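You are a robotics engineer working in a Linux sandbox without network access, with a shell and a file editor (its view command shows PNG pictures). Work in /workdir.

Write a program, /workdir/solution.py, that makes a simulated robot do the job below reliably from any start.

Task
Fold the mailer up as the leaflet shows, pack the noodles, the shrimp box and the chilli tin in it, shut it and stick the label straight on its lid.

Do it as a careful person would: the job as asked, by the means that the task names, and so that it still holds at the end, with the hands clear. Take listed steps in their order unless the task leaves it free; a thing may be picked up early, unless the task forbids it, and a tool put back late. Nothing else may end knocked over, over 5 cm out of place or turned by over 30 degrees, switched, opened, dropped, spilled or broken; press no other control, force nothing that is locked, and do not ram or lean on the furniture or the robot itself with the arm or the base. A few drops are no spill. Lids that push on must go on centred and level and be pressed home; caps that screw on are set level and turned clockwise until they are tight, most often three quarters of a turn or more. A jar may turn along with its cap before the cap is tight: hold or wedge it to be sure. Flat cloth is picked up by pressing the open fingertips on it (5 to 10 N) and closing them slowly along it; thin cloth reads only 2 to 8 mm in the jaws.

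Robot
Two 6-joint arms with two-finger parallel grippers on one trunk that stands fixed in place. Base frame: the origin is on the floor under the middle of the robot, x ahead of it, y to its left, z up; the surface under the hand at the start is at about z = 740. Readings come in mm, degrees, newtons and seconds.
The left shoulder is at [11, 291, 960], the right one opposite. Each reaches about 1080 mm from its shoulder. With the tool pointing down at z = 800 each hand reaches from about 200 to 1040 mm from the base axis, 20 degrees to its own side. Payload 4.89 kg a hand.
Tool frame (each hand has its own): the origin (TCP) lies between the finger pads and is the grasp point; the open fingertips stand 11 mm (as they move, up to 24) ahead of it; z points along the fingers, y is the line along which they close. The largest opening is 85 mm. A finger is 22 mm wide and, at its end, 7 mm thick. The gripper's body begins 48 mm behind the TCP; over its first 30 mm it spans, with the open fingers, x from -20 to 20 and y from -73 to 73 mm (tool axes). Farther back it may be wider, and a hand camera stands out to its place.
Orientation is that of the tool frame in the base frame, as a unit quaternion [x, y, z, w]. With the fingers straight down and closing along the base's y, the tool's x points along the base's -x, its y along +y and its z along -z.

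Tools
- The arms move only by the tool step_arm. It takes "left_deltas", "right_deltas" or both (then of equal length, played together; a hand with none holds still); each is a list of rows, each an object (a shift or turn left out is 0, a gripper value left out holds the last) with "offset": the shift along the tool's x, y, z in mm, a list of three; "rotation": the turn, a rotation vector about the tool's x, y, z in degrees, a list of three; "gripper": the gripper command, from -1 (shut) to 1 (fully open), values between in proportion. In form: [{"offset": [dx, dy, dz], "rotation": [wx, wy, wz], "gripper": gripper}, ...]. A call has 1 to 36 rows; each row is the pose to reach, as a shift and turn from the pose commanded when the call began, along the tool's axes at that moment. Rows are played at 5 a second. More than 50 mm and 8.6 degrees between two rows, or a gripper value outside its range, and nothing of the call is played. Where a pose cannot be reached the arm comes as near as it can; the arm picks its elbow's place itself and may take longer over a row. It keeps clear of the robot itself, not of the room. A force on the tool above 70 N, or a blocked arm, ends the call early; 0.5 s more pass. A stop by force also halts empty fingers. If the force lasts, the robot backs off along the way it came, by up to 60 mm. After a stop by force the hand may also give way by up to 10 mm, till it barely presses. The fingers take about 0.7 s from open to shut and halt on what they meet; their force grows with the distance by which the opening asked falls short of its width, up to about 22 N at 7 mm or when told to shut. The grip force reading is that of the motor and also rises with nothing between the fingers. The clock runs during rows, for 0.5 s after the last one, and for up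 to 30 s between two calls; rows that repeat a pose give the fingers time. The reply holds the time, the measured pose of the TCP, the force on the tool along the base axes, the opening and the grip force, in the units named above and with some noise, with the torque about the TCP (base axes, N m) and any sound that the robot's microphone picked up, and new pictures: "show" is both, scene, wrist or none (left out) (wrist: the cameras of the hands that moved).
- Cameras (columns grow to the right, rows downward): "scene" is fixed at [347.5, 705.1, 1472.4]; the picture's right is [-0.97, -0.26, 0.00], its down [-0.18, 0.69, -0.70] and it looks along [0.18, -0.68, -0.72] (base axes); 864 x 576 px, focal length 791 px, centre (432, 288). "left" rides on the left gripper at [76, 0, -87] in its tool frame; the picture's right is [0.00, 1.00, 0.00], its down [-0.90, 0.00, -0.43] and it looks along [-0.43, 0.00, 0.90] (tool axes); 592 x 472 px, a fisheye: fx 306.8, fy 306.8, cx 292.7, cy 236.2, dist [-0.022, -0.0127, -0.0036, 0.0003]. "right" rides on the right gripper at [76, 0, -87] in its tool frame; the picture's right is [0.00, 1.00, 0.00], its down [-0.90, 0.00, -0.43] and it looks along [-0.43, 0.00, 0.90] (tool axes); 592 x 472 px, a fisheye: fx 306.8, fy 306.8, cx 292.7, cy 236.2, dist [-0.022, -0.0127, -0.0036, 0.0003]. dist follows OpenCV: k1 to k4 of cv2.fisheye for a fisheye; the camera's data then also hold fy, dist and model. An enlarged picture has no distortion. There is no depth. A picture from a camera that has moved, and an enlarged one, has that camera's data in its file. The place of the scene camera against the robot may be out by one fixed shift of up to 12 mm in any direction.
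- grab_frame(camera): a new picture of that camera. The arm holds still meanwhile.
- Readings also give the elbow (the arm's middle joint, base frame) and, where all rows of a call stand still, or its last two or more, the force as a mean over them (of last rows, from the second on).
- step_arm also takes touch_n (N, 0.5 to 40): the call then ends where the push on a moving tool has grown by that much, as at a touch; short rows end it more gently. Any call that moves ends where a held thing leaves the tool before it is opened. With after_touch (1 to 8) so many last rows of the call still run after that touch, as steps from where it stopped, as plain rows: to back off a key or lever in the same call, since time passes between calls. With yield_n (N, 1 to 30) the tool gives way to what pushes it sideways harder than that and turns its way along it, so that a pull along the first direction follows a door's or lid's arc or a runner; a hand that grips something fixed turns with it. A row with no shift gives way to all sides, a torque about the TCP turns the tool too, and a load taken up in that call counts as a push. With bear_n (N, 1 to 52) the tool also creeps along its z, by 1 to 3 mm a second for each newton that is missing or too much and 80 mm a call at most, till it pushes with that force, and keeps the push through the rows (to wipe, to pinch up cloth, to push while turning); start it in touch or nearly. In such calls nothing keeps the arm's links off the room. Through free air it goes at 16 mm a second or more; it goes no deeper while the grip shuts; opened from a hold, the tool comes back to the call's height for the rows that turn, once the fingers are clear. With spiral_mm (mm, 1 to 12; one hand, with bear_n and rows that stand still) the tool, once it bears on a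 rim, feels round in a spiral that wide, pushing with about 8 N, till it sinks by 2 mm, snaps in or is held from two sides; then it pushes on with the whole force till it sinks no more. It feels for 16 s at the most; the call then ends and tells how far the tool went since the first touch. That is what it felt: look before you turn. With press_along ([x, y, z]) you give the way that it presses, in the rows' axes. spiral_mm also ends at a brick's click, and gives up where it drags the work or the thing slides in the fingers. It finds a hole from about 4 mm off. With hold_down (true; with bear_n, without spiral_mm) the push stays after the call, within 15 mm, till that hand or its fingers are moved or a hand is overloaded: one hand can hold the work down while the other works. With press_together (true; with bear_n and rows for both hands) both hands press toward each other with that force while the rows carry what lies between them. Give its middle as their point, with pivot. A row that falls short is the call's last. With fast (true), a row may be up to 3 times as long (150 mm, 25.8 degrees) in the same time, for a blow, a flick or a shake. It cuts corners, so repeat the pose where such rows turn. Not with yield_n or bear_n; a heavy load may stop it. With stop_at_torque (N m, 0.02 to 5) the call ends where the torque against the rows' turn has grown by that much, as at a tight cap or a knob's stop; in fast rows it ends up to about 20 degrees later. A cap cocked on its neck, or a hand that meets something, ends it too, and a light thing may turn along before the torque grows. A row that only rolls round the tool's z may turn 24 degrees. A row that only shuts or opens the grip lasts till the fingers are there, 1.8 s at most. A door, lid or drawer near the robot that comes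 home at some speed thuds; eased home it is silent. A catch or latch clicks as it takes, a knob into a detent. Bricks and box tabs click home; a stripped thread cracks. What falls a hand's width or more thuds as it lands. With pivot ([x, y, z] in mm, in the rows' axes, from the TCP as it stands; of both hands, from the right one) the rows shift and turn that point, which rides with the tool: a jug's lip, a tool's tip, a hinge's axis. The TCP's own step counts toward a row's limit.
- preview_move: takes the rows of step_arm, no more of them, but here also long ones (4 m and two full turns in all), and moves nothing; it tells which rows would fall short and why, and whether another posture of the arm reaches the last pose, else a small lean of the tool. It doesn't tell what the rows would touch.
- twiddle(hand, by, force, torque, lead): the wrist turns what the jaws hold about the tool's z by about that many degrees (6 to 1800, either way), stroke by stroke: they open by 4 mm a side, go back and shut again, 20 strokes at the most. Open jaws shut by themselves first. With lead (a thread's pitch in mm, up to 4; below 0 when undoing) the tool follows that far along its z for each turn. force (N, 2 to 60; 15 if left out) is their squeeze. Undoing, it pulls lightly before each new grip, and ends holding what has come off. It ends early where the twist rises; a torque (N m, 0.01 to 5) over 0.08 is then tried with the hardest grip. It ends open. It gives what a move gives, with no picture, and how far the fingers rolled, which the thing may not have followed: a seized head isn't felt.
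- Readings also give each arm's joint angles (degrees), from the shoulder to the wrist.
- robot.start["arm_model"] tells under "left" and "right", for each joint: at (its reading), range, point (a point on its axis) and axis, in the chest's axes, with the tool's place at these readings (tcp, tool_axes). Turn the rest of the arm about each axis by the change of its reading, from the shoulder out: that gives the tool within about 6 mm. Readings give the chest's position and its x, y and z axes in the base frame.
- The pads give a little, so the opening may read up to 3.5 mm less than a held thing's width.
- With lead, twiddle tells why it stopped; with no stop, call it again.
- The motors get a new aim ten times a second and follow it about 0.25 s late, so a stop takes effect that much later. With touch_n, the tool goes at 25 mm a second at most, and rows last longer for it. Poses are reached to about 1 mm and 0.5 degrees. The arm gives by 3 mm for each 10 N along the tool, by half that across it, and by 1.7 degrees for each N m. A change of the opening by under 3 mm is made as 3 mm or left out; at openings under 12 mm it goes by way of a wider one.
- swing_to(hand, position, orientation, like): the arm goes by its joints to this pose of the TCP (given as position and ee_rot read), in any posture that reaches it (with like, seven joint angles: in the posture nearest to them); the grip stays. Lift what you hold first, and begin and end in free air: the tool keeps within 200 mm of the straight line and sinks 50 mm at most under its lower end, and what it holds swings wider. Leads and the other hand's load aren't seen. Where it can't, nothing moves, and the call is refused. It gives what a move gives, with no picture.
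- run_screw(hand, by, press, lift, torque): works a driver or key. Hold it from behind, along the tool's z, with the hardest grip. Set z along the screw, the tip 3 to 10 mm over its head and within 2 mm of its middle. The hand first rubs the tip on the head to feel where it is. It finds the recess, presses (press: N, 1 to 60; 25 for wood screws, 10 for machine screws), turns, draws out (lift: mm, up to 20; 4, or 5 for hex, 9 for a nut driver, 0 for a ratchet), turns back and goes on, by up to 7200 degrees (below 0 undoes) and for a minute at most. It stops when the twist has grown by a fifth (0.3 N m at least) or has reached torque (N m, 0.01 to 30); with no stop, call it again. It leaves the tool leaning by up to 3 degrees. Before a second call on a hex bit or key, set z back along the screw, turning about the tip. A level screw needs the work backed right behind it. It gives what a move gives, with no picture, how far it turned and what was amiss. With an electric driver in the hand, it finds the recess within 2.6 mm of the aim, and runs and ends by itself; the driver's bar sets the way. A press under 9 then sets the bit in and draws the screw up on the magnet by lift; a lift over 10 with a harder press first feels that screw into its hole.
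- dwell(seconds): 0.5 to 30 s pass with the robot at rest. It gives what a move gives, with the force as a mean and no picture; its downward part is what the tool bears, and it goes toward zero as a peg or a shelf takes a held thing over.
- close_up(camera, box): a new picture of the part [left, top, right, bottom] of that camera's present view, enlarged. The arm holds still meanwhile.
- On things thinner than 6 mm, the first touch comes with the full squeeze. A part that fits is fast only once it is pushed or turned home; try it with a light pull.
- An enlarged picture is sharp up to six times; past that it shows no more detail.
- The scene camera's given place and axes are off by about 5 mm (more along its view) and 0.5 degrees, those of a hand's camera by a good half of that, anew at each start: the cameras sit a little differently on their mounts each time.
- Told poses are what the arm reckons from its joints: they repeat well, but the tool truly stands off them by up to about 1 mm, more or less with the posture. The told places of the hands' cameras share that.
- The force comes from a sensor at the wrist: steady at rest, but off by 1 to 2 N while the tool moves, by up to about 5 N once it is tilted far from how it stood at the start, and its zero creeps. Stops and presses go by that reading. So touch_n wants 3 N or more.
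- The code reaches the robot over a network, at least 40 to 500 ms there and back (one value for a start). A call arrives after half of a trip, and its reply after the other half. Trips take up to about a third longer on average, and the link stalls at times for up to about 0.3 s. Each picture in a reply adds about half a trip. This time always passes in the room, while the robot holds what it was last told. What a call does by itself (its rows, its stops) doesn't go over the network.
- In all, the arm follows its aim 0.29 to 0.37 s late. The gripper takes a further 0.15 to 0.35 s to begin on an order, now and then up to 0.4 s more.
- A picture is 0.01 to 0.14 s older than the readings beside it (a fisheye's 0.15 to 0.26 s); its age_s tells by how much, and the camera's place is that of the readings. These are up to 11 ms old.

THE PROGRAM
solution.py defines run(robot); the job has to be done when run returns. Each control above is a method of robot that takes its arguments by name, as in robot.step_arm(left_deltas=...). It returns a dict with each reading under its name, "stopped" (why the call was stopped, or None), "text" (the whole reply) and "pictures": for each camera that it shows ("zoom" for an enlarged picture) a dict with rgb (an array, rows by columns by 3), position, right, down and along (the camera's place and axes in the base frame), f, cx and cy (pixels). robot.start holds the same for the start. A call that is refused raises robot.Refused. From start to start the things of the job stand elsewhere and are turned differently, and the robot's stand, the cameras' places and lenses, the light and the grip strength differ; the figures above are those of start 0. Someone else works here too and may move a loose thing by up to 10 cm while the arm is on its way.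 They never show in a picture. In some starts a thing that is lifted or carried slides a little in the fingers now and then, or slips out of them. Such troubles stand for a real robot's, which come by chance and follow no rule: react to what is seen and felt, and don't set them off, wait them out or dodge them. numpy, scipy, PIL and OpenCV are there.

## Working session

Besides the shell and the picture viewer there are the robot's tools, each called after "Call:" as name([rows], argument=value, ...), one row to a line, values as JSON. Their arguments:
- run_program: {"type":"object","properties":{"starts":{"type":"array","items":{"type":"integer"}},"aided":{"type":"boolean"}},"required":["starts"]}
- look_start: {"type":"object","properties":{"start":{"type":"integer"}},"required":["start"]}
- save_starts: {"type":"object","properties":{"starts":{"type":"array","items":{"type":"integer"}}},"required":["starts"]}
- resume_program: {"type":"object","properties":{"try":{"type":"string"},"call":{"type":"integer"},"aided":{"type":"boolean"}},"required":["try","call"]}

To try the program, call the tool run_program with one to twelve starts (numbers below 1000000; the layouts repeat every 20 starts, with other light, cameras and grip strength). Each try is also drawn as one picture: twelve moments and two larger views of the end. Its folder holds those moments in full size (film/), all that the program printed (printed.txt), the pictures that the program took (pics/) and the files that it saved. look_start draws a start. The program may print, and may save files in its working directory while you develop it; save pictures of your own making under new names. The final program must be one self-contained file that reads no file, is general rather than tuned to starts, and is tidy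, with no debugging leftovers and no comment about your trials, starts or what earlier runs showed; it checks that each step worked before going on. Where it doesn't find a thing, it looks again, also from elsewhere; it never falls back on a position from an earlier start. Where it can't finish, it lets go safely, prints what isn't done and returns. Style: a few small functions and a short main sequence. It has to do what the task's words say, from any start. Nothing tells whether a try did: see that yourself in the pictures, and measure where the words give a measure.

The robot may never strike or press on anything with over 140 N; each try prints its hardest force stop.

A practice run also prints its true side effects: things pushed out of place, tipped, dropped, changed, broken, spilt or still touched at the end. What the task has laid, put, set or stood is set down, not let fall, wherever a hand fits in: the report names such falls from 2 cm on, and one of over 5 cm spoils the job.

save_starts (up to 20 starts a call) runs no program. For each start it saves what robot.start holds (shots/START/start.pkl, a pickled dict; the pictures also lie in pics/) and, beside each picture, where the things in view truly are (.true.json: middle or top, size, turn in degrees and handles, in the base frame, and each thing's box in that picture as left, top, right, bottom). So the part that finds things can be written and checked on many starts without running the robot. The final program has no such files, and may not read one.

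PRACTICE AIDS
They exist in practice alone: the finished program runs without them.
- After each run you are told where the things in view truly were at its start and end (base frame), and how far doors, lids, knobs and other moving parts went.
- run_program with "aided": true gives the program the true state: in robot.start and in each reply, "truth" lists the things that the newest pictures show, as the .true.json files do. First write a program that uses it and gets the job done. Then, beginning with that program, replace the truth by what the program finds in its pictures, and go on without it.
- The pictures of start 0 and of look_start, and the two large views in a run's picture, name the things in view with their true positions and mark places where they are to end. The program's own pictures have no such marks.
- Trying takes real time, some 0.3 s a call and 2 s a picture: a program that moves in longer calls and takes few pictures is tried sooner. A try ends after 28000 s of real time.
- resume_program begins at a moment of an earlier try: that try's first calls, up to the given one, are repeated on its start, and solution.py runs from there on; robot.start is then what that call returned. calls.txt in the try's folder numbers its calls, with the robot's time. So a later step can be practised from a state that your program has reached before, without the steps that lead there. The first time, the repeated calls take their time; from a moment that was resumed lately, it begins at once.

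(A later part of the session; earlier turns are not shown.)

```bash
cd /workdir && cat src/f_tray.py
```

```text
# ---------------------------------------------------------------- folding the tray

def behind(name, folds, spot, R, edge=None, clear=0):
    """The pose of a shut hand, turned as R, whose tips lie behind a spot of a panel.

    Where the fingers point away from the panel, they reach round the given point of its edge."""
    P = placed(name, folds)
    normal, fingers, point = P[:3, 2], R[:, 2], apply(P, [*spot, -1.5])
    if edge is not None and fingers @ normal < 0:
        corner = apply(P, [*edge, -1.5])
        along = unit(np.cross(normal, point - corner))
        inward = unit(fingers - (fingers @ along) * along)
        point, normal = corner + np.linalg.norm(point - corner) * inward, np.cross(inward, along)
    x, y, z = np.abs(normal @ R)
    return tips_at(point - (max(11 * x + 6.5 * y, 7 * x + 12.5 * y - 7 * z) + clear) * normal, R)


def hold_mailer(arms, box, side, spot, R, opening, newtons):
    """Holds the mailer down at a spot, while the other hand watches where it really is."""
    tips = tips_at(spot, R, opening)
    arms.travel({side: frame_of(box) @ shift(tips, 70 * Z)}, grip=opening)
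    arms.hold_down(side, inspect(arms, box, [-side]) @ tips, newtons)


def slide_blank(arms, box, x, y):
    """Drags the flat blank, under both hands, to a place where it lies square."""
    tips = {side: tips_at((0, side * 135, 3), tilted(0, side * 10, side * Y)) for side in NAME}
    arms.travel({side: frame_of(box) @ shift(T, 130 * Z) for side, T in tips.items()}, grip=0)
    B, goal = inspect(arms, box, NAME), level(x, y, TABLE, 0)
    for side, T in tips.items():
        arms.hold_down(side, B @ T, 10)
    for _ in range(6):
        way = [blend(B, goal, share) @ inverse(B) for share in np.linspace(0, 1, 5)]
        arms.press({side: [T @ arms.goal[side] for T in way] for side in NAME}, 10, step=8)
        B = inspect(arms, box, NAME)
        if abs(box['x'] - x) < 4 and abs(box['y'] - y) < 8 and abs(box['yaw']) < 2.5:
            return stand_by(arms, box, LEFT, RIGHT)
    raise Failed('the blank does not slide to its place')


def fold_front(arms, box, edge, y):
    """Lets the front wall jut over the table's edge, and folds it from below, well past upright."""
    flat = box.get('front wall', 0) < 30
    if flat:
        slide_blank(arms, box, edge + 110, y)
    hold_mailer(arms, box, LEFT, (22, 30, 8), tilted(28, 0, X), 85, 35)
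    if flat and not 100 < box['x'] - edge < 117:
        raise Failed('the blank has left the edge')

    def pushed(angle):
        return frame_of(box) @ behind('front wall', {'front wall': angle}, (-118, -30), tilted(-18, 0, X),
                                      (-134.5, -30))

    start = 0 if flat else box['front wall'] - 15
    arms.travel({RIGHT: shift(pushed(start), (-8, 0, 30))}, z=TABLE + 120, grip=0)
    if arms.go(RIGHT, shift(pushed(start), (-8, 0, -3)), step=4, touch_n=8):
        raise Failed('the fingers do not get under the front wall')
    box.aims = {'front wall': 83, 'left front ear': -28, 'right front ear': -28}
    arms.go(RIGHT, *map(pushed, np.linspace(start, 130, 23)))
    for _ in range(3):
        jammed = arms.go(RIGHT, *map(pushed, range(135, 164, 4)), step=2, touch_n=24, rest=3)
        arms.go(RIGHT, pushed(130))
        if not jammed:
            break
    arms.go(RIGHT, *map(pushed, range(120, 59, -10)))
    stand_by(arms, box, LEFT, RIGHT)
    inspect(arms, box, NAME)
    if box['front wall'] < 70:
        raise Failed('the front wall does not stay up')


def front_grip(side, angle, tilt=30):
    """A hand that pinches the front wall from above, on its own side, and leans with it by 15 degrees at most."""
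    P = placed('front wall', {'front wall': max(angle, 75)})
    R = pointing(spin(-side * tilt * P[:3, 2]) @ P[:3, 0], side * Y)
    return tips_at(apply(P, [-107, side * 45, 0]) - max(0, 75 - angle) * X, R)


def kink_back(arms, box, x):
    """Lifts the base against the back wall, so that the lid will stand off the table, and sets it down at x."""
    hold_mailer(arms, box, LEFT, (100, 30, 5), tilted(18, 18, X + Y), 0, 20)
    grip = front_grip(RIGHT, box['front wall'], 0)

    def lifted(angle):
        return frame_of(box) @ tipped(angle) @ about(-61.3 * X, -angle / 2 * Y) @ grip

    arms.travel({RIGHT: back(lifted(0), 70)}, grip=36)
    arms.pinch(RIGHT, lifted(0))
    box.aims = {'tip': 14, 'back wall': 14, 'front wall': 76}
    arms.go(RIGHT, *map(lifted, np.linspace(5, 44, 9)), rest=4)
    arms.go(RIGHT, *map(lifted, (38, 34, 30, 26)))
    arms.rise(LEFT, 120)
    arms.go(RIGHT, *map(lifted, range(25, -1, -5)))
    box['x'] = x
    arms.go(RIGHT, lifted(0), step=15, rest=2)
    arms.let_go(RIGHT)
    stand_by(arms, box, LEFT, RIGHT)
    inspect(arms, box, NAME)


def behind_lid(angle, u=117, v=-10, du=26, dv=26):
    """The shut left hand behind a spot of the back wall, the lid or the flap, which stand at an angle."""
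    return behind('flap', {'back wall': angle}, (u, v), tilted(du, dv, -Y), (u, 83))


def behind_flap(angle, aside=0):
    T = behind_lid(angle, 285, np.interp(angle, [10, 18, 75, 100], [65, 47, 47, 65]), 0, 55)
    return shift(T, aside * (np.interp(angle, [10, 22], [50, 80]) * Y + 10 * Z))


def swing_lid(arms, box, spot, R, newtons):
    """While the right hand holds the blank at a spot, the left gets under the flap and swings it past upright."""
    hold_mailer(arms, box, RIGHT, spot, R, 85, newtons)
    box['tip'], box.aims = 0, {'back wall': box['back wall']}
    B = inspect(arms, box, [LEFT])
    if box['back wall'] < 9:
        raise Failed('the lid still lies flat')
    start = max(0.85 * box['back wall'] - 2, 7)
    arms.travel({LEFT: B @ behind_flap(start, aside=1)}, grip=0)
    arms.go(LEFT, B @ behind_flap(start), step=20)
    box.aims = {'tip': 0, 'back wall': 42, 'flap': box.get('flap', 0)}
    arms.go(LEFT, *(B @ behind_flap(angle) for angle in np.linspace(start, 100, 19)))
    return B


def raise_lid(arms, box):
    """Breaks in the crease of the back wall, for which the base itself has to be held down."""
    B = swing_lid(arms, box, (0, -30, 3), tilted(-10, 0, -X), 35)
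    arms.go(LEFT, *(B @ behind_flap(angle) for angle in range(95, 34, -10)), B @ behind_flap(35, aside=1))
    stand_by(arms, box, LEFT, RIGHT)
    inspect(arms, box, NAME)
    if box['back wall'] < 30:
        raise Failed('the lid does not come up')


def fold_back(arms, box, x):
    """Presses the back wall well past upright, with the holding hand out of the lid's way."""
    if box.get('back wall', 0) < 9:
        kink_back(arms, box, x)
    if box['back wall'] < 30:
        raise_lid(arms, box)
    B = swing_lid(arms, box, (0, -215, 3), tilted(0, -8, -Y), 25)
    stages = (100, 285, 65, 0, 55), (125, 285, 50, 26, 26), (132, 117, -10, 26, 26)
    box.aims = {'back wall': 88, 'front wall': 80, 'left back ear': -19, 'right back ear': -19}
    arms.go(LEFT, *(B @ behind_lid(*stage) for a, b in zip(stages, stages[1:]) for stage in np.linspace(a, b, 8)[1:]))
    arms.go(LEFT, *(B @ behind_lid(angle) for angle in range(134, 165, 3)))
    arms.call('dwell', seconds=4)
    arms.go(LEFT, *(B @ behind_lid(t, du=np.interp(t, [110, 150], [52, 26]), dv=np.interp(t, [110, 150], [33, 26]))
                    for t in range(150, 79, -5)))
    arms.go(LEFT, B @ tips_at((135, 40, 100), tilted(20, 26, -Y)), B @ tips_at((110, 230, 160), tilted(0, 10, -Y)))
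    stand_by(arms, box, LEFT, RIGHT)
    inspect(arms, box, NAME)
    if box['back wall'] < 78:
        raise Failed('the back wall does not stay up')


def lead_mailer(arms, box, side, x, y):
    """Takes the mailer by its front wall, holds that upright, and slides it to a place."""
    B = frame_of(box)
    arms.travel({side: back(B @ front_grip(side, box['front wall']), 70)}, grip=36)
    arms.pinch(side, inspect(arms, box, [-side]) @ front_grip(side, box['front wall']))
    arms.go(side, level(x, y, TABLE - 1, 0) @ front_grip(side, 88), step=20)
    box.update({'x': x, 'y': y, 'yaw': 0, 'front wall': 88})


def fold_ear(arms, box, side, end):
    """Pushes an ear round until it all but lies on its wall; it springs back to a right angle."""
    name, B = f"{NAME[side]} {'back' if end > 0 else 'front'} ear", frame_of(box)

    def pushed(angle, clear=0):
        if end > 0:
            du, dv = np.interp(angle, [0, 20, 70], [12, 8, -20]), np.interp(angle, [55, 100, 130], [52, 20, 8])
        else:
            du, dv = np.interp(angle, [0, 90, 160], [-14, 0, 12]), np.interp(angle, [90, 130], [15, 5])
        folds = {**box, name: angle, 'back wall': box['back wall'] - np.interp(angle, [90, 160], [2, 8])}
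        return B @ behind(name, folds, (end * 87, side * 137), tilted(du, side * dv, -X), clear=clear)

    start = pushed(box[name] - 4, 8)
    arms.travel({side: shift(back(start, 90), 30 * Z)}, z=TABLE + 120, grip=0)
    arms.go(side, back(start, 60), start, step=30)
    box.aims = {name: 88}
    arms.go(side, *map(pushed, np.linspace(box[name] - 4, 168, 21)), rest=2)
    arms.go(side, *(pushed(angle, (168 - angle) / 10) for angle in range(153, 104, -15)))
    arms.rise(side, 90)
    box.update(box.aims)


def side_folds(side, outer, inner=0):
    """The folds of a side, of which the inner wall is rolled over by this angle."""
    return {f'{NAME[side]} {panel}': angle
            for panel, angle in (('outer wall', outer), ('wall top', inner / 2), ('inner wall', inner / 2))}


def is_locked(box, side):
    return box.get(f'{NAME[side]} inner wall') == 90


def under_side(side, angle, tip=0, clear=0):
    """A shut hand under a side that is raised by an angle, while the mailer is tipped back."""
    R = tipped(-tip)[:3, :3] @ tilted(0, side * np.interp(angle, [60, 90], [42, 30]), -X)
    u, v = np.interp(angle, [15, 80], [-36, -10]), np.interp(angle, [0, 60], [220, 226])
    return tipped(tip) @ behind(f'{NAME[side]} inner wall', side_folds(side, angle), (u, side * v), R,
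                                (u, side * 251), clear)


def raise_side(arms, B, side):
    """The holding hand tips the mailer, so that the other gets under a side and can raise it."""
    grip, start = inverse(B) @ arms.goal[-side], B @ under_side(side, 0, 30, 5)
    arms.fly({side: shift(back(start, 45), 60 * Z)})
    arms.go(-side, *(B @ tipped(tip) @ grip for tip in range(5, 31, 5)))
    if arms.go(side, back(start, 45), start, step=5, touch_n=15):
        raise Failed(f'something is in the way beside the {NAME[side]} wall')
    shares = np.linspace(0, 1, 9)[1:]
    arms.move({-side: [B @ tipped(30 - 30 * s) @ grip for s in shares],
               side: [B @ under_side(side, 21 * s, 30 - 30 * s) for s in shares]})
    arms.go(side, *(B @ under_side(side, angle) for angle in np.linspace(21, 80, 10)))


def nudge_lid(arms, B, side):
    """Pushes the lid upright by its wing, so that the back ear lies level beside the raised side."""
    def pushed(angle, v=138):
        return B @ behind(f'{NAME[side]} wing', {'back wall': angle}, (205, side * v), tilted(10, side * 50, -X))

    below = B @ under_side(side, 28, 0, 12)
    arms.go(side, *(B @ under_side(side, angle) for angle in (90, 75, 60, 45)), below, back(below, 75),
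            pushed(58, 250), pushed(58), *map(pushed, (66, 71, 77, 82, 88, 93, 85, 77)), pushed(77, 250),
            back(below, 75), below, *(B @ under_side(side, angle) for angle in np.linspace(35, 80, 7)))


def roll_side(arms, B, side):
    """Rolls the inner wall over the ears with the open hand, and presses its tabs into their slots."""
    def rolled(angle):
        R = tilted(np.interp(angle, [30, 135], [0, -30]), side * np.interp(angle, [0, 60], [20, 0]), -X)
        P = placed(f'{NAME[side]} inner wall', side_folds(side, 90, angle))
        point = apply(P, [np.interp(angle, [30, 135], [-5, 5]), side * 230, -1.5])
        corners = np.array([[x, -side * y, 11] for x in (-11, 11) for y in (42.5, 49.5)]) @ R.T
        return B @ pose(point - corners[np.argmax(corners @ P[:3, 2])] * [0, 1, 1] - 11 * R[0, 2] * X, R)

    def astride(v, h):
        return B @ tips_at((22, side * v, h), tilted(-30, 0, -X))

    clicks = arms.clicks
    arms.go(side, rolled(45), step=15)
    arms.grip(side, 85, 1)
    arms.go(side, *map(rolled, range(60, 136, 15)), astride(94.7, 28))
    arms.go(-side, shift(B @ about(-61.3 * X, 4 * Y) @ inverse(B) @ arms.goal[-side], -Z))
    for newtons in (45, 52, 52, 52):
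        arms.go(side, astride(94.7, 20))
        arms.grip(side, 26, 1)
        arms.go(side, *(astride(v, h) for v, h in ((99, 24), (102, 28), (105, 32), (105, 35))), step=3, rest=1)
        arms.go(side, astride(95, 35), grip=0, rest=3)
        arms.grip(side, 24, 1)
        arms.go(side, astride(95, 23), rest=1)
        arms.grip(side, 0, 3)
        arms.bear(side, newtons, 10)
        arms.bear(side, newtons, 14, grip=13)
        arms.go(side, shift(arms.at(side), Z), grip=40, rest=2)
        if arms.clicks > clicks:
            return arms.rise(side, 80)
    raise Failed(f'the {NAME[side]} tabs do not click in')


def fold_side(arms, box, side, x, y):
    """Turns in the ears of one side and locks its double wall over them."""
    if is_locked(box, side):
        return
    lead_mailer(arms, box, -side, x, y)
    stand_by(arms, box, side)
    B = inspect(arms, box, [side])
    for end in (1, -1):
        fold_ear(arms, box, side, end)
    box.aims = side_folds(side, 45)
    raise_side(arms, B, side)
    if not is_locked(box, -side):
        nudge_lid(arms, B, side)
    roll_side(arms, B, side)
    box.update(side_folds(side, 90, 180))
    box.aims = {'back wall': 89, 'front wall': 90}
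    arms.let_go(-side)
    stand_by(arms, box, LEFT, RIGHT)
    inspect(arms, box, NAME)
```

```bash
cd /workdir && cat src/g_pack.py src/h_lid.py src/i_label.py src/j_main.py
```

```text
# ---------------------------------------------------------------- packing

# How far under its width each of the goods is gripped; the shrimp box is a light carton.
SQUEEZE = {'noodles': 5, 'shrimp box': 3.5, 'chilli tin': 5}


def place_tray(arms, box, x, y):
    lead_mailer(arms, box, RIGHT, x, y)
    arms.let_go(RIGHT)
    stand_by(arms, box, LEFT, RIGHT)
    inspect(arms, box, NAME)


def steady(arms, box, side):
    """Holds the tray down by the top of a side wall, unless that hand does so already."""
    R = tilted(0, side * 25, side * Y)
    if gap(arms.at(side), frame_of(box) @ tips_at((-18, side * 103, 72), R, 60))[0] > 12:
        stand_by(arms, box, -side)
        hold_mailer(arms, box, side, (-18, side * 103, 72), R, 60, 35)
        inspect(arms, box, [-side])


def finger_room(arms, name, thing):
    """How much is free before and behind one of the goods, up to its neighbours on the board."""
    view, near = arms.look(RIGHT), [-99, 99]
    for other in GOODS.keys() - arms.lifted - {name}:
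        depth, width, _ = GOODS[other][0]
        arms.seen[other] = spot_good(other, view) or arms.seen[other]
        rim, _ = rim_of(mirrored([(-depth / 2, width / 2), (depth / 2, width / 2)]))
        near += [u for u, v, _ in apply(inverse(thing) @ thing_frame(arms.seen[other]), rim) if abs(v) < 15]
    near = np.array(near)
    return np.array([-near[near < 0].max(), near[near >= 0].min()]) - GOODS[name][0][0] / 2


def draw(arms, name, thing, goal):
    """Presses lightly on top of one of the goods with the shut right hand, and slides it from its frame to another."""
    arms.hold_down(RIGHT, thing @ tips_at(GOODS[name][0][2] * Z, tilted(-2, 0, -Y)), 6, above=45)
    arms.press({RIGHT: [goal @ inverse(thing) @ arms.goal[RIGHT]]}, 6, step=3, rest=2)
    arms.rise(RIGHT, 20)


def single_out(arms, name):
    """Looks at one of the goods from the side that has no glare, and returns its frame.

    Where a neighbour leaves no room for a finger, it is first drawn away from that."""
    def look():
        return look_closely(arms, name, lambda x, y: pose((x, min(y + 170, -100), CLEAR), DOWN), 72)

    thing = look()
    before, behind = finger_room(arms, name, thing)
    way = np.clip((behind - before) / 2, min(0, behind - 37), max(0, 37 - before))
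    if abs(way) < 5:
        return thing
    arms.travel({RIGHT: thing @ tips_at(70 * Z, tilted(0, 0, -Y))}, grip=0)
    draw(arms, name, thing, thing @ pose(way * X))
    return look()


def holds(arms, name):
    return arms.get(RIGHT, 'grasp_force') > 1.5 and abs(arms.get(RIGHT, 'grip_width') - GOODS[name][0][0]) < 5


def clasp(arms, name):
    """Closes the right hand gently on one of the goods. Returns whether it is held."""
    for play in (4, 0.5, -SQUEEZE[name]):
        arms.grip(RIGHT, GOODS[name][0][0] + play)
    return holds(arms, name)


def pick(arms, box, name):
    """Takes one of the goods with the right hand, which first feels for what that lies on."""
    depth, _, height = GOODS[name][0]
    thing = single_out(arms, name)
    if gap(thing, frame_of(box))[0] < 120:
        raise Failed(f'the {name} has come to lie on the tray')
    on_board = thing @ tips_at((0, 0, 0), tilted(0, 0, -Y), 72)
    arms.travel({RIGHT: shift(on_board, 30 * Z)})
    arms.go(RIGHT, shift(on_board, (TABLE - BOARD - 3) * Z), step=4, touch_n=5)
    floor = arms.at(RIGHT)[2, 3] - on_board[2, 3]
    if floor > 5:
        raise Failed(f'a finger came down on something beside the {name}')
    grip = shift(on_board, (floor + height - 10 + finger_reach(depth) - finger_reach(72)) * Z)
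    arms.go(RIGHT, grip)
    if not clasp(arms, name):
        raise Failed(f'the fingers have missed the {name}')
    arms.lifted.add(name)
    return grip


def carried(box, name, u, v, h):
    """The right hand when it holds one of the goods at this place of the mailer's frame."""
    depth, _, height = GOODS[name][0]
    return frame_of(box) @ tips_at((u, v, h + height - 10), tilted(-2, 0, -Y), depth)


def spot_in_tray(arms, box, name, floor):
    """Looks straight into the tray for one of the goods."""
    arms.travel({RIGHT: shift(watch_pose(box, RIGHT), (-20, 150, 0))})
    return spot_good(name, arms.look(RIGHT), TABLE + floor, box)


def retake(arms, box, name, thing):
    """Draws one of the goods that has fallen into the tray to its middle. Returns whether it is gripped there."""
    depth, floor = GOODS[name][0][0], thing['z'] - TABLE
    if name == 'chilli tin' or abs(thing['yaw'] - box['yaw']) > 45:
        thing['yaw'] = box['yaw']
    arms.travel({RIGHT: carried(box, name, -35, -60, 130)}, grip=0)
    arms.go(RIGHT, carried(box, name, -15, 0, 100))
    draw(arms, name, thing_frame(thing), frame_of(box) @ pose((1, 0, floor)))
    arms.go(RIGHT, carried(box, name, 1, 0, floor + 25), grip=depth + 7, rest=2)
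    arms.go(RIGHT, carried(box, name, 1, 0, floor), step=3, touch_n=12)
    return clasp(arms, name)


def set_down(arms, box, name, floor, way):
    """Carries one of the goods along a way into the tray, and lowers it till it lies."""
    arms.loads[RIGHT] = name
    arms.go(RIGHT, *way, step=35)
    arms.go(RIGHT, carried(box, name, 1, 0, floor - 2), step=5, touch_n=6)
    if arms.goal[RIGHT][2, 3] - carried(box, name, 1, 0, floor)[2, 3] > 19:
        arms.go(RIGHT, *way[::-1], step=35)
        raise Failed(f'something keeps the {name} out of the tray')
    arms.loads.clear()
    if not holds(arms, name):
        raise Failed(f'the fingers have lost their hold on the {name}')
    arms.grip(RIGHT, GOODS[name][0][0] + 4)


def pack(arms, box, name, floor):
    """Lays one of the goods in the middle of the tray, on what lies there up to this height."""
    steady(arms, box, LEFT)
    at = partial(carried, box, name)
    fallen = name in arms.lifted and spot_in_tray(arms, box, name, floor)
    if not fallen:
        lifted = shift(pick(arms, box, name), 25 * Z)
        set_down(arms, box, name, floor, [lifted, at(-12, -200, 38), at(-12, -200, 88), at(-12, -60, 88), at(1, 0, 86)])
    elif retake(arms, box, name, fallen):
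        set_down(arms, box, name, floor, [at(1, 0, floor + 20)])
    else:
        print(f'The {name} fell into the tray and cannot be taken up again.')
    arms.go(RIGHT, at(1, 0, 88), at(-35, -60, 130))
# ---------------------------------------------------------------- shutting

def fold_wing(arms, box, side):
    """Sweeps a wing forward with one finger, then pinches it flat on the lid; it springs back square."""
    name, R = f'{NAME[side]} wing', tilted(0, side * 60, side * Y)
    steady(arms, box, -side)
    B = frame_of(box)

    def swept(angle, clear=0):
        P = placed(name, {'back wall': 90, 'lid': np.interp(angle, [0, 20, 50, 90], [0, 7, 7, 2]), name: angle})
        u, v = np.interp(angle, [40, 90], [182.5, 189.5]), np.interp(angle, [40, 90], [137, 129])
        finger = np.interp(angle, [0, 45, 90], [42.5, 39, 36.5]) * X + 11 * R[:, 0]
        return B @ tips_at(apply(P, [u, side * v, -1.5 - clear]) + finger, R, 60)

    def at(u, v):
        return B @ tips_at((u, side * v, 128), R, 60)

    arms.travel({side: back(swept(0, 8), 70)}, grip=60)
    arms.go(side, swept(0, 8))
    box.aims = {name: 94}
    arms.go(side, *map(swept, range(10, 91, 10)), at(50, 80), at(55, 68), at(58.5, 58), step=15)
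    arms.grip(side, 0, 4)
    arms.grip(side, 70, 1)
    arms.go(side, at(50, 75), at(45, 110), shift(at(45, 170), 40 * Z), step=30)
    stand_by(arms, box, LEFT, RIGHT)
    inspect(arms, box, NAME)
    if box[name] < 80:
        raise Failed(f'the {name} does not stay folded')


def lid_folds(slope, flap=0):
    return {'back wall': 90, 'lid': 90 - slope, 'flap': flap}


def crease_flap(arms, box):
    """Pinches the flap and bends it forward, so that it leans out over the tray."""
    steady(arms, box, RIGHT)

    def bent(slope, flap):
        P = placed('flap', lid_folds(slope, flap))
        R = pointing(-spin(15 * P[:3, 2]) @ P[:3, 0], Y)
        return frame_of(box) @ tips_at(apply(P, [292.5, 10, 0]), R)

    start = 90 - box.get('lid', 0), box.get('flap', 0)
    arms.travel({LEFT: back(bent(*start), 50)}, grip=50)
    arms.pinch(LEFT, bent(*start))
    box.aims = {'lid': 0, 'flap': 39}
    arms.go(LEFT, *(bent(90 + min(flap / 3, 20), flap) for flap in np.linspace(start[1], 82, 13)), rest=2)
    arms.go(LEFT, bent(100, 65), bent(92, 55))
    arms.let_go(LEFT, 40)
    stand_by(arms, box, LEFT)
    inspect(arms, box, [LEFT])
    if box['flap'] < 25:
        raise Failed('the flap does not stay bent')


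CUP = 52


def finger_on(name, folds, u, lean, end):
    """The left hand, open by CUP, with its front (-1) or rear (1) fingertip on the outside of a panel."""
    P, R = placed(name, folds), tilted(-lean, 4, Y)
    way = end * np.sign(R[0, 1])
    corners = np.array([[x * a, way * (CUP / 2 + y), z] for x, y, z in ((11, 0, 0), (11, 6.5, 0), (7, 12.5, -6))
                        for a in (-1, 1)]) @ R.T
    lowest = corners[np.argmax(corners @ P[:3, 2])]
    return tips_at(apply(P, [u, 25, -1.5]) - lowest * [1, 0, 1], R, CUP)


def shut_lid(arms, box):
    """Cups the flap and the lid in the open hand, tucks the flap behind the front wall, and presses."""
    steady(arms, box, RIGHT)
    B = frame_of(box)

    def cupped(slope, flap):
        lean = np.degrees(np.arcsin((43 * np.sin(np.radians(flap)) + 2) / CUP)) - slope
        return B @ finger_on('flap', lid_folds(slope, flap), 297.5, max(lean, 0), -1)

    slopes = 85, 76, 68, 60, 53, 47, 41, 26
    flaps = 52, 66, 80, 93, 104, 112, 116, 116
    first = min(85, 90 - box['lid'] - 4)
    arms.travel({LEFT: shift(cupped(first, box['flap']), (15, 0, 25))}, grip=CUP)
    box.aims = {'lid': 55, 'flap': 50}
    arms.go(LEFT, *(cupped(s, np.interp(s, slopes[::-1], flaps[::-1])) for s in np.linspace(first, 26, 24)), step=8)
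    arms.go(LEFT, *(B @ finger_on('lid', lid_folds(slope), 134.5 + u, 25, 1)
                    for slope, u in ((24, 80), (20, 92), (12, 100), (2, 104))), step=8)
    arms.bear(LEFT, 12)
    arms.rise(LEFT, 90)
    arms.travel({side: B @ pose((0, side * 200, 200), tilted(0, side * 20, side * Y)) for side in NAME},
                z=TABLE + 200, grip=85)
    outcomes = [box | {'lid': lid, 'flap': flap} for lid, flap in ((91, 88), (82, 92), (72, 98), (55, 50))]
    box.update(fit_mailer([arms.look(side) for side in NAME], outcomes, {}))
    box.aims = {}
    if box['lid'] < 85:
        raise Failed('the lid does not stay shut')
# ---------------------------------------------------------------- labelling

LABEL_ON_LID = level(-1, -22, 75, 0)


def label_grip(turn, dip=35):
    """The left hand, turned to come from the left, on the label's near left corner, which it bends up by dip."""
    aside = np.sin(np.radians(turn))
    flat = tips_at((-26.3 - 11 * aside, 30 - 4 * aside, 0), spin(-turn * Z) @ pointing(X, -Y))
    return about(-15.3 * X, dip * Y) @ flat


def take_label(arms):
    """Pinches the label where it juts out, and rolls it off the feeder from its left edge. Returns the hand's turn."""
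    L = look_closely(arms, 'label', lambda x, y: pose((x - 20, y + 15, FEEDER + 110), tilted(0, 0, -Y)), 38)

    def way(turn):
        stages = [(-24, 60, 0), (-24, 0, 0), *((0, 0, roll) for roll in range(0, 25, 4)), (0, 8, 24), (0, 22, 0)]
        return [L @ shift(about(15.3 * Y, roll * X) @ label_grip(turn), (u, 0, h)) for u, h, roll in stages]

    turn = next((t for t in (0, 30, 45, 60, 75) if arms.reaches(LEFT, way(t))), None)
    if turn is None:
        raise Failed('the label is out of reach')
    above, before, grip, *peel = way(turn)
    arms.fly({LEFT: above})
    arms.go(LEFT, before, step=20)
    if arms.go(LEFT, grip, step=5, touch_n=6):
        raise Failed('the fingers do not get round the label')
    arms.grip(LEFT, 0, 3)
    arms.loads[LEFT] = 'label'
    arms.go(LEFT, *peel, step=2)
    arms.go(LEFT, shift(grip, 90 * Z), step=15)
    return turn


def lay_label(arms, L, turn):
    """Sets the far edge of the hanging label on the lid, and swings the rest down about that edge."""
    def held(height):
        ahead = 61.3 - np.sqrt(61.3 ** 2 - min(height, 47) ** 2)
        return L @ shift(label_grip(turn, np.interp(height, [1, 36], [55, 35])), (ahead, 0, height))

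    for T in (arms.goal[LEFT], held(90)):
        arms.fly({LEFT: shift(T, max(0, 570 - T[0, 3]) * X)})
    arms.go(LEFT, held(90), held(70))
    arms.go(LEFT, *map(held, (54, 47, 42, 36, 30, 23, 15, 5, 1)), step=5, rest=1)
    arms.loads.clear()
    arms.let_go(RIGHT, 60)
    arms.travel({RIGHT: L @ tips_at((5, -25, 50), tilted(0, -35, -Y))}, z=TABLE + 140, grip=0)
    arms.hold_down(RIGHT, L @ tips_at((5, -5, 3), tilted(0, -35, -Y)), 12)
    arms.grip(LEFT, 12, 3)
    arms.go(LEFT, back(held(1), 30), step=3)
    arms.go(LEFT, back(held(1), 70), step=8)


def label_on_lid(arms, box, side):
    """The label, if a hand's camera sees it at about its place on the lid."""
    L = frame_of(box) @ LABEL_ON_LID
    return settle_label(arms.look(side), {'x': L[0, 3], 'y': L[1, 3], 'z': L[2, 3], 'yaw': box['yaw']})


def put_label(arms, box):
    steady(arms, box, RIGHT)
    if not label_on_lid(arms, box, LEFT):
        lay_label(arms, frame_of(box) @ LABEL_ON_LID, take_label(arms))
    stand_by(arms, box, LEFT)


def smooth_label(arms, box):
    """Presses the label down all over with the shut right hand, and checks that it lies straight."""
    for u, v in product((-31, 0, 31), (-31, 0, 31)):
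        tips = frame_of(box) @ LABEL_ON_LID @ tips_at((u, v, 0), tilted(0, -10, -Y))
        arms.go(RIGHT, raised(arms.goal[RIGHT], tips[2, 3] + 20), shift(tips, 20 * Z), shift(tips, 8 * Z), grip=0)
        arms.go(RIGHT, shift(tips, -5 * Z), step=4, touch_n=8)
    stand_by(arms, box, RIGHT)
    label = label_on_lid(arms, box, RIGHT) or label_on_lid(arms, box, LEFT)
    if not label or abs(label['yaw'] - box['yaw']) > 5:
        raise Failed('the label is not seen straight on the lid')
# ---------------------------------------------------------------- the job

TRIES = 4


def retreat(arms):
    """Sets down what a hand carries, lets go and draws both hands clear, last the one that bears down."""
    for side in sorted(NAME, key=lambda side: arms.get(side, 'contact_force')[2]):
        with suppress(Failed):
            if arms.loads.pop(side, None) in GOODS:
                arms.go(side, shift(arms.goal[side], -150 * Z), step=5, touch_n=5)
            if arms.goal[side][2, 3] < CLEAR:
                arms.let_go(side, np.clip(arms.get(side, 'grip_width') + 4, 24, 85))
                arms.go(side, raised(arms.goal[side], CLEAR))


def attempt(arms, box, step, *arguments):
    """Does a step; if it fails, lets go, sees how the mailer stands now and tries again."""
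    for tries in range(1, TRIES + 1):
        try:
            if tries > 1 and box:
                stand_by(arms, box, LEFT, RIGHT)
                inspect(arms, box, NAME)
            return step(arms, box, *arguments)
        except Failed as trouble:
            print(f'Trouble: {trouble}.')
            retreat(arms)
            if tries == TRIES:
                raise


def plan(edge, low, high):
    """The steps of the job, given the table's edge and the range of y that is free."""
    middle = (low + high) / 2
    x, y = max(edge + 120, 470), min(low + 290, middle + 25)
    return {
        'fold the front wall': (fold_front, edge, y),
        'fold the back wall': (fold_back, x),
        'fold the right side': (fold_side, RIGHT, x, y),
        'fold the left side': (fold_side, LEFT, x, min(0, high - 395)),
        'place the tray': (place_tray, max(edge + 140, 500), middle),
        'pack the noodles': (pack, 'noodles', 3),
        'pack the shrimp box': (pack, 'shrimp box', 20),
        'pack the chilli tin': (pack, 'chilli tin', 36),
        'fold the right wing': (fold_wing, RIGHT),
        'fold the left wing': (fold_wing, LEFT),
        'crease the flap': (crease_flap,),
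        'shut the lid': (shut_lid,),
        'put the label on': (put_label,),
        'smooth the label': (smooth_label,),
    }


def run(robot):
    arms, box = Arms(robot), Mailer()
    steps = plan(0, 0, 0)
    try:
        steps = plan(*attempt(arms, box, survey))
        for name in list(steps):
            attempt(arms, box, *steps[name])
            del steps[name]
    except (Failed, robot.Refused) as trouble:
        retreat(arms)
        print(f"Stopped, as {trouble}. Not done: {', '.join(steps)}.")
```

```bash
cd /workdir && cat src/c_sight.py && cat tmp/feed.py
```

```text
# ---------------------------------------------------------------- seeing

WOOD = np.array([215, 175, 125])


def wide_areas(mask):
    """A mask without its thin and small parts."""
    thick = cv2.morphologyEx(np.uint8(mask), cv2.MORPH_OPEN, np.ones((5, 5)))
    _, blobs, stats, _ = cv2.connectedComponentsWithStats(thick)
    return np.float32((blobs > 0) & (stats[blobs, cv2.CC_STAT_AREA] > 3000))


class View:
    """A picture from a hand's camera, with the error of its mount and the corners of the fingers in front of it."""

    def __init__(self, side, picture, mounts, fingers=()):
        self.side, self.lens, self.mounts = side, picture, mounts
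        axes = np.column_stack([picture[k] for k in ('right', 'down', 'along')])
        self.told = pose(picture['position'], axes)
        self.rgb = cv2.GaussianBlur(np.float32(picture['rgb']), (0, 0), 0.7)
        r, g, b = cv2.split(self.rgb)
        self.tint = g - r
        self.green = np.float32((g - np.maximum(r, b)) / (g + 10) > 0.1)
        warm, vivid = (r > 1.06 * g) & (g > 1.12 * b) & (r > 60), (r - b) / (r + 1)
        self.wood = wide_areas(warm & (vivid > 0.65 * np.median(np.append(vivid[warm], 0))))
        self.table = self.wood * (r > 0.6 * np.percentile(np.append(r[self.wood > 0], 0), 80))
        self.balanced = self.rgb * np.float32(WOOD / np.median([WOOD, *self.rgb[self.table > 0][::20]], 0))
        for finger, mask in product(fingers, (self.green, self.wood, self.table)):
            cv2.fillConvexPoly(mask, cv2.convexHull(np.int32(self.project(finger))), 0)

    def camera(self, state=()):
        errors = {**self.mounts, **dict(state)}
        error = [errors.get((self.side, i), 0) for i in range(6)]
        return self.told @ pose(error[:3], spin(error[3:]))

    def project(self, points, state=()):
        p, lens = apply(inverse(self.camera(state)), points), self.lens
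        radius = np.hypot(p[..., 0], p[..., 1]) + 1e-9
        angle = np.minimum(np.arctan2(radius, p[..., 2]), 1.35)
        scale = angle * np.polyval([*lens['dist'][::-1], 1], angle ** 2) / radius
        return p[..., :2] * scale[..., None] * [lens['f'], lens['fy']] + [lens['cx'], lens['cy']]

    def flattened(self, image, xs, ys, z):
        """An image of this view laid onto a level plane: rows along x, columns along y."""
        return sample(image, self.project(np.stack(np.meshgrid(xs, ys, [z], indexing='ij'), -1)[:, :, 0]))


def sample(image, pixels):
    pixels = np.float32(pixels)
    return cv2.remap(image, pixels[..., 0], pixels[..., 1], cv2.INTER_LINEAR)


def match_rim(view, state, carry, rim, outward, span, strength):
    """Pairs the points of a rim with the best edge within span pixels across it."""
    at, beyond, along = (view.project(apply(carry(state), rim + d), state)
                         for d in (0, outward, np.cross(outward, Z)))
    normal = (along - at) @ [[0, 1], [-1, 0]]
    normal *= (np.sign(np.sum(normal * (beyond - at), 1)) / np.linalg.norm(normal, axis=1))[:, None]
    steps = np.arange(-span - 0.5, span + 0.6, 0.5)
    edge, allowed = strength(lambda d: at[:, None] + (steps[:, None] + d) * normal[:, None])
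    before, here, after = edge[:, :-2], edge[:, 1:-1], edge[:, 2:]
    peaks = allowed[:, 1:-1] & (here >= before) & (here > after) & (here > 0)
    best = np.arange(len(rim)), np.argmax(peaks * here / (span + np.abs(steps[1:-1])), 1)
    bend = np.maximum(2 * here - before - after, 1e-6)
    offset = steps[1:-1][best[1]] + 0.25 * ((after - before) / bend)[best]
    found = peaks.any(1)
    return view, carry, rim[found], (at + offset[:, None] * normal)[found], normal[found]


def refine(views, state, spread, matcher, spans):
    """Fits the named parts of a state, each within about its spread, to the edges in the views.

    Returns the new state and how far, in pixels, each edge that was found misses it."""
    keys, sigma = list(spread), np.array(list(spread.values()), float)
    start = np.array([state.get(k, 0) for k in keys], float)

    def state_at(x):
        return {**state, **dict(zip(keys, start + x * sigma))}

    def misses(x, matches):
        trial = state_at(x)
        return np.concatenate([0.7 * x] + [
            np.sum((view.project(apply(carry(trial), rim), trial) - seen) * normal, 1)
            for view, carry, rim, seen, normal in matches if len(rim)])

    x = np.zeros(len(keys))
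    for span in spans:
        matches = [m for view in views for m in matcher(view, state_at(x), span)]
        x = least_squares(misses, x, args=(matches,), loss='cauchy', f_scale=span / 3, max_nfev=8).x
    return state_at(x), np.abs(misses(x, matches)[len(keys):])


def panel_pose(name, state):
    return frame_of(state) @ tipped(state.get('tip', 0)) @ placed(name, state)


def silhouette(view, state):
    mask = np.zeros(view.green.shape, np.float32)
    for name, (rim, _) in RIMS.items():
        outline = view.project(apply(panel_pose(name, state), rim), state)
        cv2.fillPoly(mask, [np.int32(np.round(outline * 16))], 1, shift=4)
    return mask


def mailer_edges(view, state, span):
    """Matches the mailer's silhouette to places where green card borders on the table."""
    covered = silhouette(view, state)

    def strength(across):
        free = sample(covered, across(3).mean(1, keepdims=True)) < 0.5
        allowed = free & (sample(view.green, across(-2.5)) > 0.5) & (sample(view.wood, across(2.5)) > 0.5)
        return sample(view.tint, across(-0.5)) - sample(view.tint, across(0.5)), allowed

    for name, (rim, outward) in RIMS.items():
        carry = partial(panel_pose, name)
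        face = np.sign(apply(inverse(carry(state)), view.camera(state)[:3, 3])[2])
        yield match_rim(view, state, carry, rim + 1.5 * face * Z, outward, span, strength)


def cover_green(views, state, spread):
    """Moves the named parts of a state until the silhouette covers green and leaves the wood."""
    def merit(trial):
        strain = sum(((trial.get(k, 0) - state.get(k, 0)) / s) ** 2 for k, s in spread.items())
        return sum(np.vdot(silhouette(v, trial), v.green - v.wood) for v in views) - 20 * strain

    best, top = state, merit(state)
    for stride in (2, 1, 0.5, 0.25, 0.1):
        for _ in range(12):
            before = best
            for key, way in product(spread, (stride, -stride)):
                trial = {**best, key: best.get(key, 0) + way * spread[key]}
                value = merit(trial)
                if value > top:
                    best, top = trial, value
            if best is before:
                break
    return best


def misfit(views, state):
    """The share of the silhouette on which the pictures clearly disagree with a state."""
    wrong, area, near = 0, 1, np.ones((5, 5))
    for view in views:
        covered = silhouette(view, state)
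        _, blobs = cv2.connectedComponents(np.uint8(view.green))
        card = view.green * np.isin(blobs, blobs[covered * view.green > 0])
        wrong += np.sum(cv2.erode(covered, near) * view.wood + (1 - cv2.dilate(covered, near)) * card)
        area += np.sum(covered * (view.green + view.wood))
    return wrong / area if area > 2000 else 1


def fit_mailer(views, guesses, spread):
    """The state of the mailer that the views show. It may have been moved since it was last seen.

    The flap is often seen edge on, so it is fitted by its area alone."""
    near, wide = {'x': 8, 'y': 8, 'yaw': 3, **spread}, {'x': 40, 'y': 40}
    rough = {k: v for k, v in near.items() if isinstance(k, str)}
    flap = {'flap': near.pop('flap')} if 'flap' in near else {}
    searches = (0, {}, flap), (0, {}, rough), *((turn, wide, rough | wide) for turn in (0, -25, 25, -50, 50))
    fits = []
    for (turn, first, then), guess in product(searches, guesses):
        guess = cover_green(views, cover_green(views, guess | {'yaw': guess['yaw'] + turn}, first), then)
        fit = cover_green(views, refine(views, guess, near, mailer_edges, (10, 5, 3, 2))[0], flap)
        fits.append((misfit(views, fit), fit))
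        if fits[-1][0] < 0.015:
            break
    wrong, fit = min(fits, key=lambda pair: pair[0])
    if wrong > 0.06:
        raise Failed('the mailer is not seen in the shape that it should have')
    return fit


def table_edge(views, beyond):
    """How far ahead the table begins, which is short of this x."""
    xs, ys, votes = np.arange(180, int(beyond)), np.arange(-300, 400, 5), 0
    for view in views:
        floor = np.float32(view.rgb.max(2) > 12) - view.table - view.green
        before, after = (cv2.blur(view.flattened(image, xs + d, ys, TABLE), (1, 15))
                         for image, d in ((floor, -6), (view.table, 9)))
        votes = votes + np.sum(np.clip(before + after - 1, 0, 1), 1)
    if votes.max() < 45:
        raise Failed("the table's edge is not seen")
    return xs[np.argmax(votes)]


# The goods: their size along u, v and h, the range of their hue and its least saturation.
GOODS = {
    'noodles': ((50, 120, 17), (300, 363), 0.1),
    'shrimp box': ((50, 85, 16), (15, 58), 0.46),
    'chilli tin': ((54, 54, 16), (350, 375), 0.2),
}
BOARD, FEEDER = TABLE + 10, TABLE + 75
LABEL_RIM = rim_of(mirrored([(-46, 46), (46, 46)]))


def thing_frame(thing):
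    return level(thing['x'], thing['y'], thing['z'], thing['yaw'])


def search(view, z, yaws, layers, near=None):
    """Slides stencils over images that are laid flat at height z; yields the best places in turn.

    A layer is an image, the region (a function of u and v) in which it counts, and its weight."""
    xs, ys = np.arange(290, 1000, 3), np.arange(-700, 700, 3)
    x, y = np.mgrid[-90:91:3, -90:91:3]
    flat, merit = [view.flattened(np.float32(image), xs, ys, z) for image, _, _ in layers], []
    for yaw in yaws:
        u, v, _ = np.moveaxis(np.stack([x, y, 0 * x], -1) @ spin(yaw * Z), -1, 0)
        merit.append(sum(weight * cv2.filter2D(image, -1, region(u, v) / region(u, v).sum())
                         for image, (_, region, weight) in zip(flat, layers)))
    merit = np.array(merit)
    if near:
        merit[:, np.hypot(xs[:, None] - near['x'], ys - near['y']) > 70] = -np.inf
    for _ in range(12):
        k, i, j = np.unravel_index(np.argmax(merit), merit.shape)
        yield {'x': xs[i], 'y': ys[j], 'z': z, 'yaw': yaws[k], 'merit': merit[k, i, j]}
        merit[:, np.hypot(xs[:, None] - xs[i], ys - ys[j]) < 90] = -np.inf


def spot_good(name, view, floor=BOARD, tray=None):
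    """Finds one of the goods by its colour, or None. In a tray, where there is no wood, it may look paler."""
    (depth, width, height), (low, high), pale = GOODS[name]
    hue, vivid, light = cv2.split(cv2.cvtColor(view.balanced / 255, cv2.COLOR_RGB2HSV))
    own = np.clip((vivid - pale * (0.3 if tray else 1)) / 0.12, 0, 1)
    own *= ((hue - low) % 360 < high - low) & (light > 0.25)
    striped = name == 'noodles'

    def out(u, v):
        return np.hypot(u, v) - 27 if depth == width else np.maximum(abs(u) - depth / 2, abs(v) - width / 2)

    def coloured(u, v):
        return (out(u, v) < 0) & (abs(v) >= 53 * striped)

    yaws = [0] if depth == width else range(-90, 90, 4)
    layers = [(own, coloured, 1), (own, lambda u, v: abs(out(u, v) - 9) < 6, -1)]
    thing = next(search(view, floor + height * (1 if striped else 0.6), yaws, layers, tray))
    return thing | {'z': floor} if thing['merit'] > 0.55 else None


def label_edges(view, label, span):
    """Matches the label's rim to places where white borders on something darker."""
    white = view.rgb.min(2)

    def strength(across):
        edge = sample(white, across(-0.7)) - sample(white, across(0.7))
        return edge, edge > 8

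    def carry(state):
        return thing_frame(state) @ pose(R=(1 + state.get('bloom', 0)) * np.eye(3))

    yield match_rim(view, label, carry, *LABEL_RIM, span, strength)


def settle_label(view, label):
    """The exact place of the label, if it lies about where it is expected, else None."""
    spread = {'x': 8, 'y': 8, 'yaw': 6, 'bloom': 0.02}
    fit, misses = refine([view], label, spread, label_edges, (10, 5, 2.5))
    return fit if np.sum(misses < 1) > 0.75 * len(LABEL_RIM[0]) and abs(fit['bloom']) < 0.08 else None


def spot_label(view):
    """Finds the white label that juts out from its dark feeder, or None."""
    def out(u, v):
        return np.maximum(abs(u), abs(v)) - 46

    white = np.where(view.rgb.max(2) > 12, view.rgb.min(2), 128)
    layers = [(white, lambda u, v: abs(out(u, v) + 4) < 4, 1), (white, lambda u, v: abs(out(u, v) - 4) < 4, -1)]
    for guess in search(view, FEEDER, range(-42, 43, 6), layers):
        label = guess['merit'] > 45 and settle_label(view, guess)
        if label:
            return label
    return None
"feed.py [real|grid] : clearance of hands (and left wrist) from the feeder, offline"
import sys,glob,json,traceback; sys.path.insert(0,'/workdir')
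import clr
src='\n\n'.join(open(f).read() for f in sorted(glob.glob('/workdir/src/[a-y]_*.py')))
exec(compile(src,'sol','exec')); LINES=src.split('\n')
edges=[284,382,332,384,284,333,381,384,284,382,284,483,434,481,332,332,383,284,283,384]
def truth(s):
    T={}
    for f in glob.glob(f'/workdir/shots/{s}/pics/*.true.json'):
        d=json.load(open(f))
        for t in (d if isinstance(d,list) else d.get('things',d)): T[t['name']]=t
    return T
LAY={}
for k in range(20):
    T=truth(k); LAY[k]=dict(edge=edges[k],**{n:(*T[n]['centre'][:2],(T[n]['yaw']+180)%180-90) for n in ('mailer','noodles','shrimp box','chilli tin','label')})
class Fake(Arms):
    def __init__(s):
        s.goal={side:pose((480,side*170,TABLE+370),DOWN) for side in NAME}; s.rec=[]; s.loads={}; s.seen={}; s.clicks=0; s.lifted=set(); s.w=3; s.g={1:85,-1:85}; s.name=None
    def move(s,paths,step=45,grip=None,rest=0,**o):
        f=[f for f in traceback.extract_stack() if f.name not in ('move','go','fly','travel','press','bear','hold_down','pinch','rise','let_go','grip','stand_by')][-1]
        rows=subdivided(s.goal,paths,20)
        for side in rows:
            if grip is not None: s.g[side]=grip
            for T in rows[side]: s.rec.append((side,T,s.g[side],f'{f.name}:{f.lineno}'))
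            s.goal[side]=rows[side][-1]
        if 'bear_n' in o: s.clicks+=1
        return o.get('touch_n')==4
    def grip(s,side,opening,rest=2): s.g[side]=opening; s.w=opening+3 if opening>30 else 3; return s.w
    def get(s,side,what): return s.w if what=='grip_width' else 5
    def at(s,side): return s.goal[side]
    def call(s,*a,**k): pass
    def look(s,side): return None
    def reaches(s,side,poses): return True
def inspect(arms,box,sides):
    box.update(box.aims); box.aims={}
    if arms.clicks>=box.get('slid',99): box.update(box.pop('to')); del box['slid']
    if 'ovr' in OV and box.get('back wall')==14: box['back wall']=OV['ovr']
    return frame_of(box)
OV={'ovr':11}
def find(arms,name,views=()): return arms.seen[name]
def spot_good(*a): return None
def holds(*a): return True
def fit_mailer(v,g,s): return g[0]
def label_on_lid(arms,box,side): return side==RIGHT and {'yaw':0}
_slide=slide_blank
def slide_blank(arms,box,x,y):
    box.update(to=dict(x=x,y=y,yaw=0),slid=arms.clicks+3); _slide(arms,box,x,y)
def finger_room(*a): return 40,40
HANDS={}
def cloud(g):
    g=int(round(g/10)*10)
    if g not in HANDS: HANDS[g]=np.vstack(list(clr.hand(min(g,85)).values()))[::3]
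    return HANDS[g]
def boxdist(P,lo,hi):
    d=np.maximum(lo-P,P-hi); return (np.linalg.norm(np.maximum(d,0),axis=1)+np.minimum(d.max(1),0)).min()
def job(L,lim=12):
    a=Fake(); box=Mailer(zip(('x','y','yaw'),L['mailer'])); stand_by(a,box,LEFT,RIGHT)
    for n in (*GOODS,'label'): a.seen[n]=dict(x=L[n][0],y=L[n][1],yaw=L[n][2]*(n!='chilli tin'),z=FEEDER if n=='label' else BOARD)
    F=thing_frame(a.seen['label'])
    high=apply(F,[(-14,-59,0),(97,-59,0)])[:,1].min(); low=max(L[n][1] for n in GOODS)+82
    bad={}
    for i,(step,*args) in enumerate(plan(L['edge'],low,high).values()):
        a.rec=[]
        try: step(a,box,*args)
        except Failed as e: print(i,'FAILED',e)
        for side,T,g,where in a.rec:
            if T[2,3]>TABLE+220: continue
            if side==LEFT and not where.startswith('take_label'):
                P=apply(inverse(F)@T,cloud(g))
                d=min(boxdist(P,np.array([-14,-59,-75]),np.array([97,59,0])),boxdist(P,np.array([-46,-46,-3]),np.array([46,46,0])) if i<12 else 99)
                if d<lim: bad['F '+where]=min(bad.get('F '+where,99),round(d))
            if side==RIGHT and i<5:
                for n in GOODS:
                    s=np.array(GOODS[n][0]); d=boxdist(apply(inverse(thing_frame(a.seen[n]))@T,cloud(g)),s*[-.5,-.5,-1],s*[.5,.5,1])
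                    if d<lim: bad['G '+where]=min(bad.get('G '+where,99),round(d))
    return round(low),round(high),bad
if __name__=='__main__':
    if sys.argv[1]=='real':
        for k in range(20): print(k,*job(LAY[k],20))
    else:
        for edge,dx,gapy,yaw in product((284,434),(175,230,290),(660,720),(-35,0,35)):
            L=dict(edge=edge,mailer=(edge+160,0,0),noodles=(edge+280,-365,0),label=(edge+dx,gapy-370,yaw)); L['shrimp box']=(edge+190,-370,0); L['chilli tin']=(edge+100,-375,0)
            print(edge,dx,gapy,yaw,*job(L,8))
```

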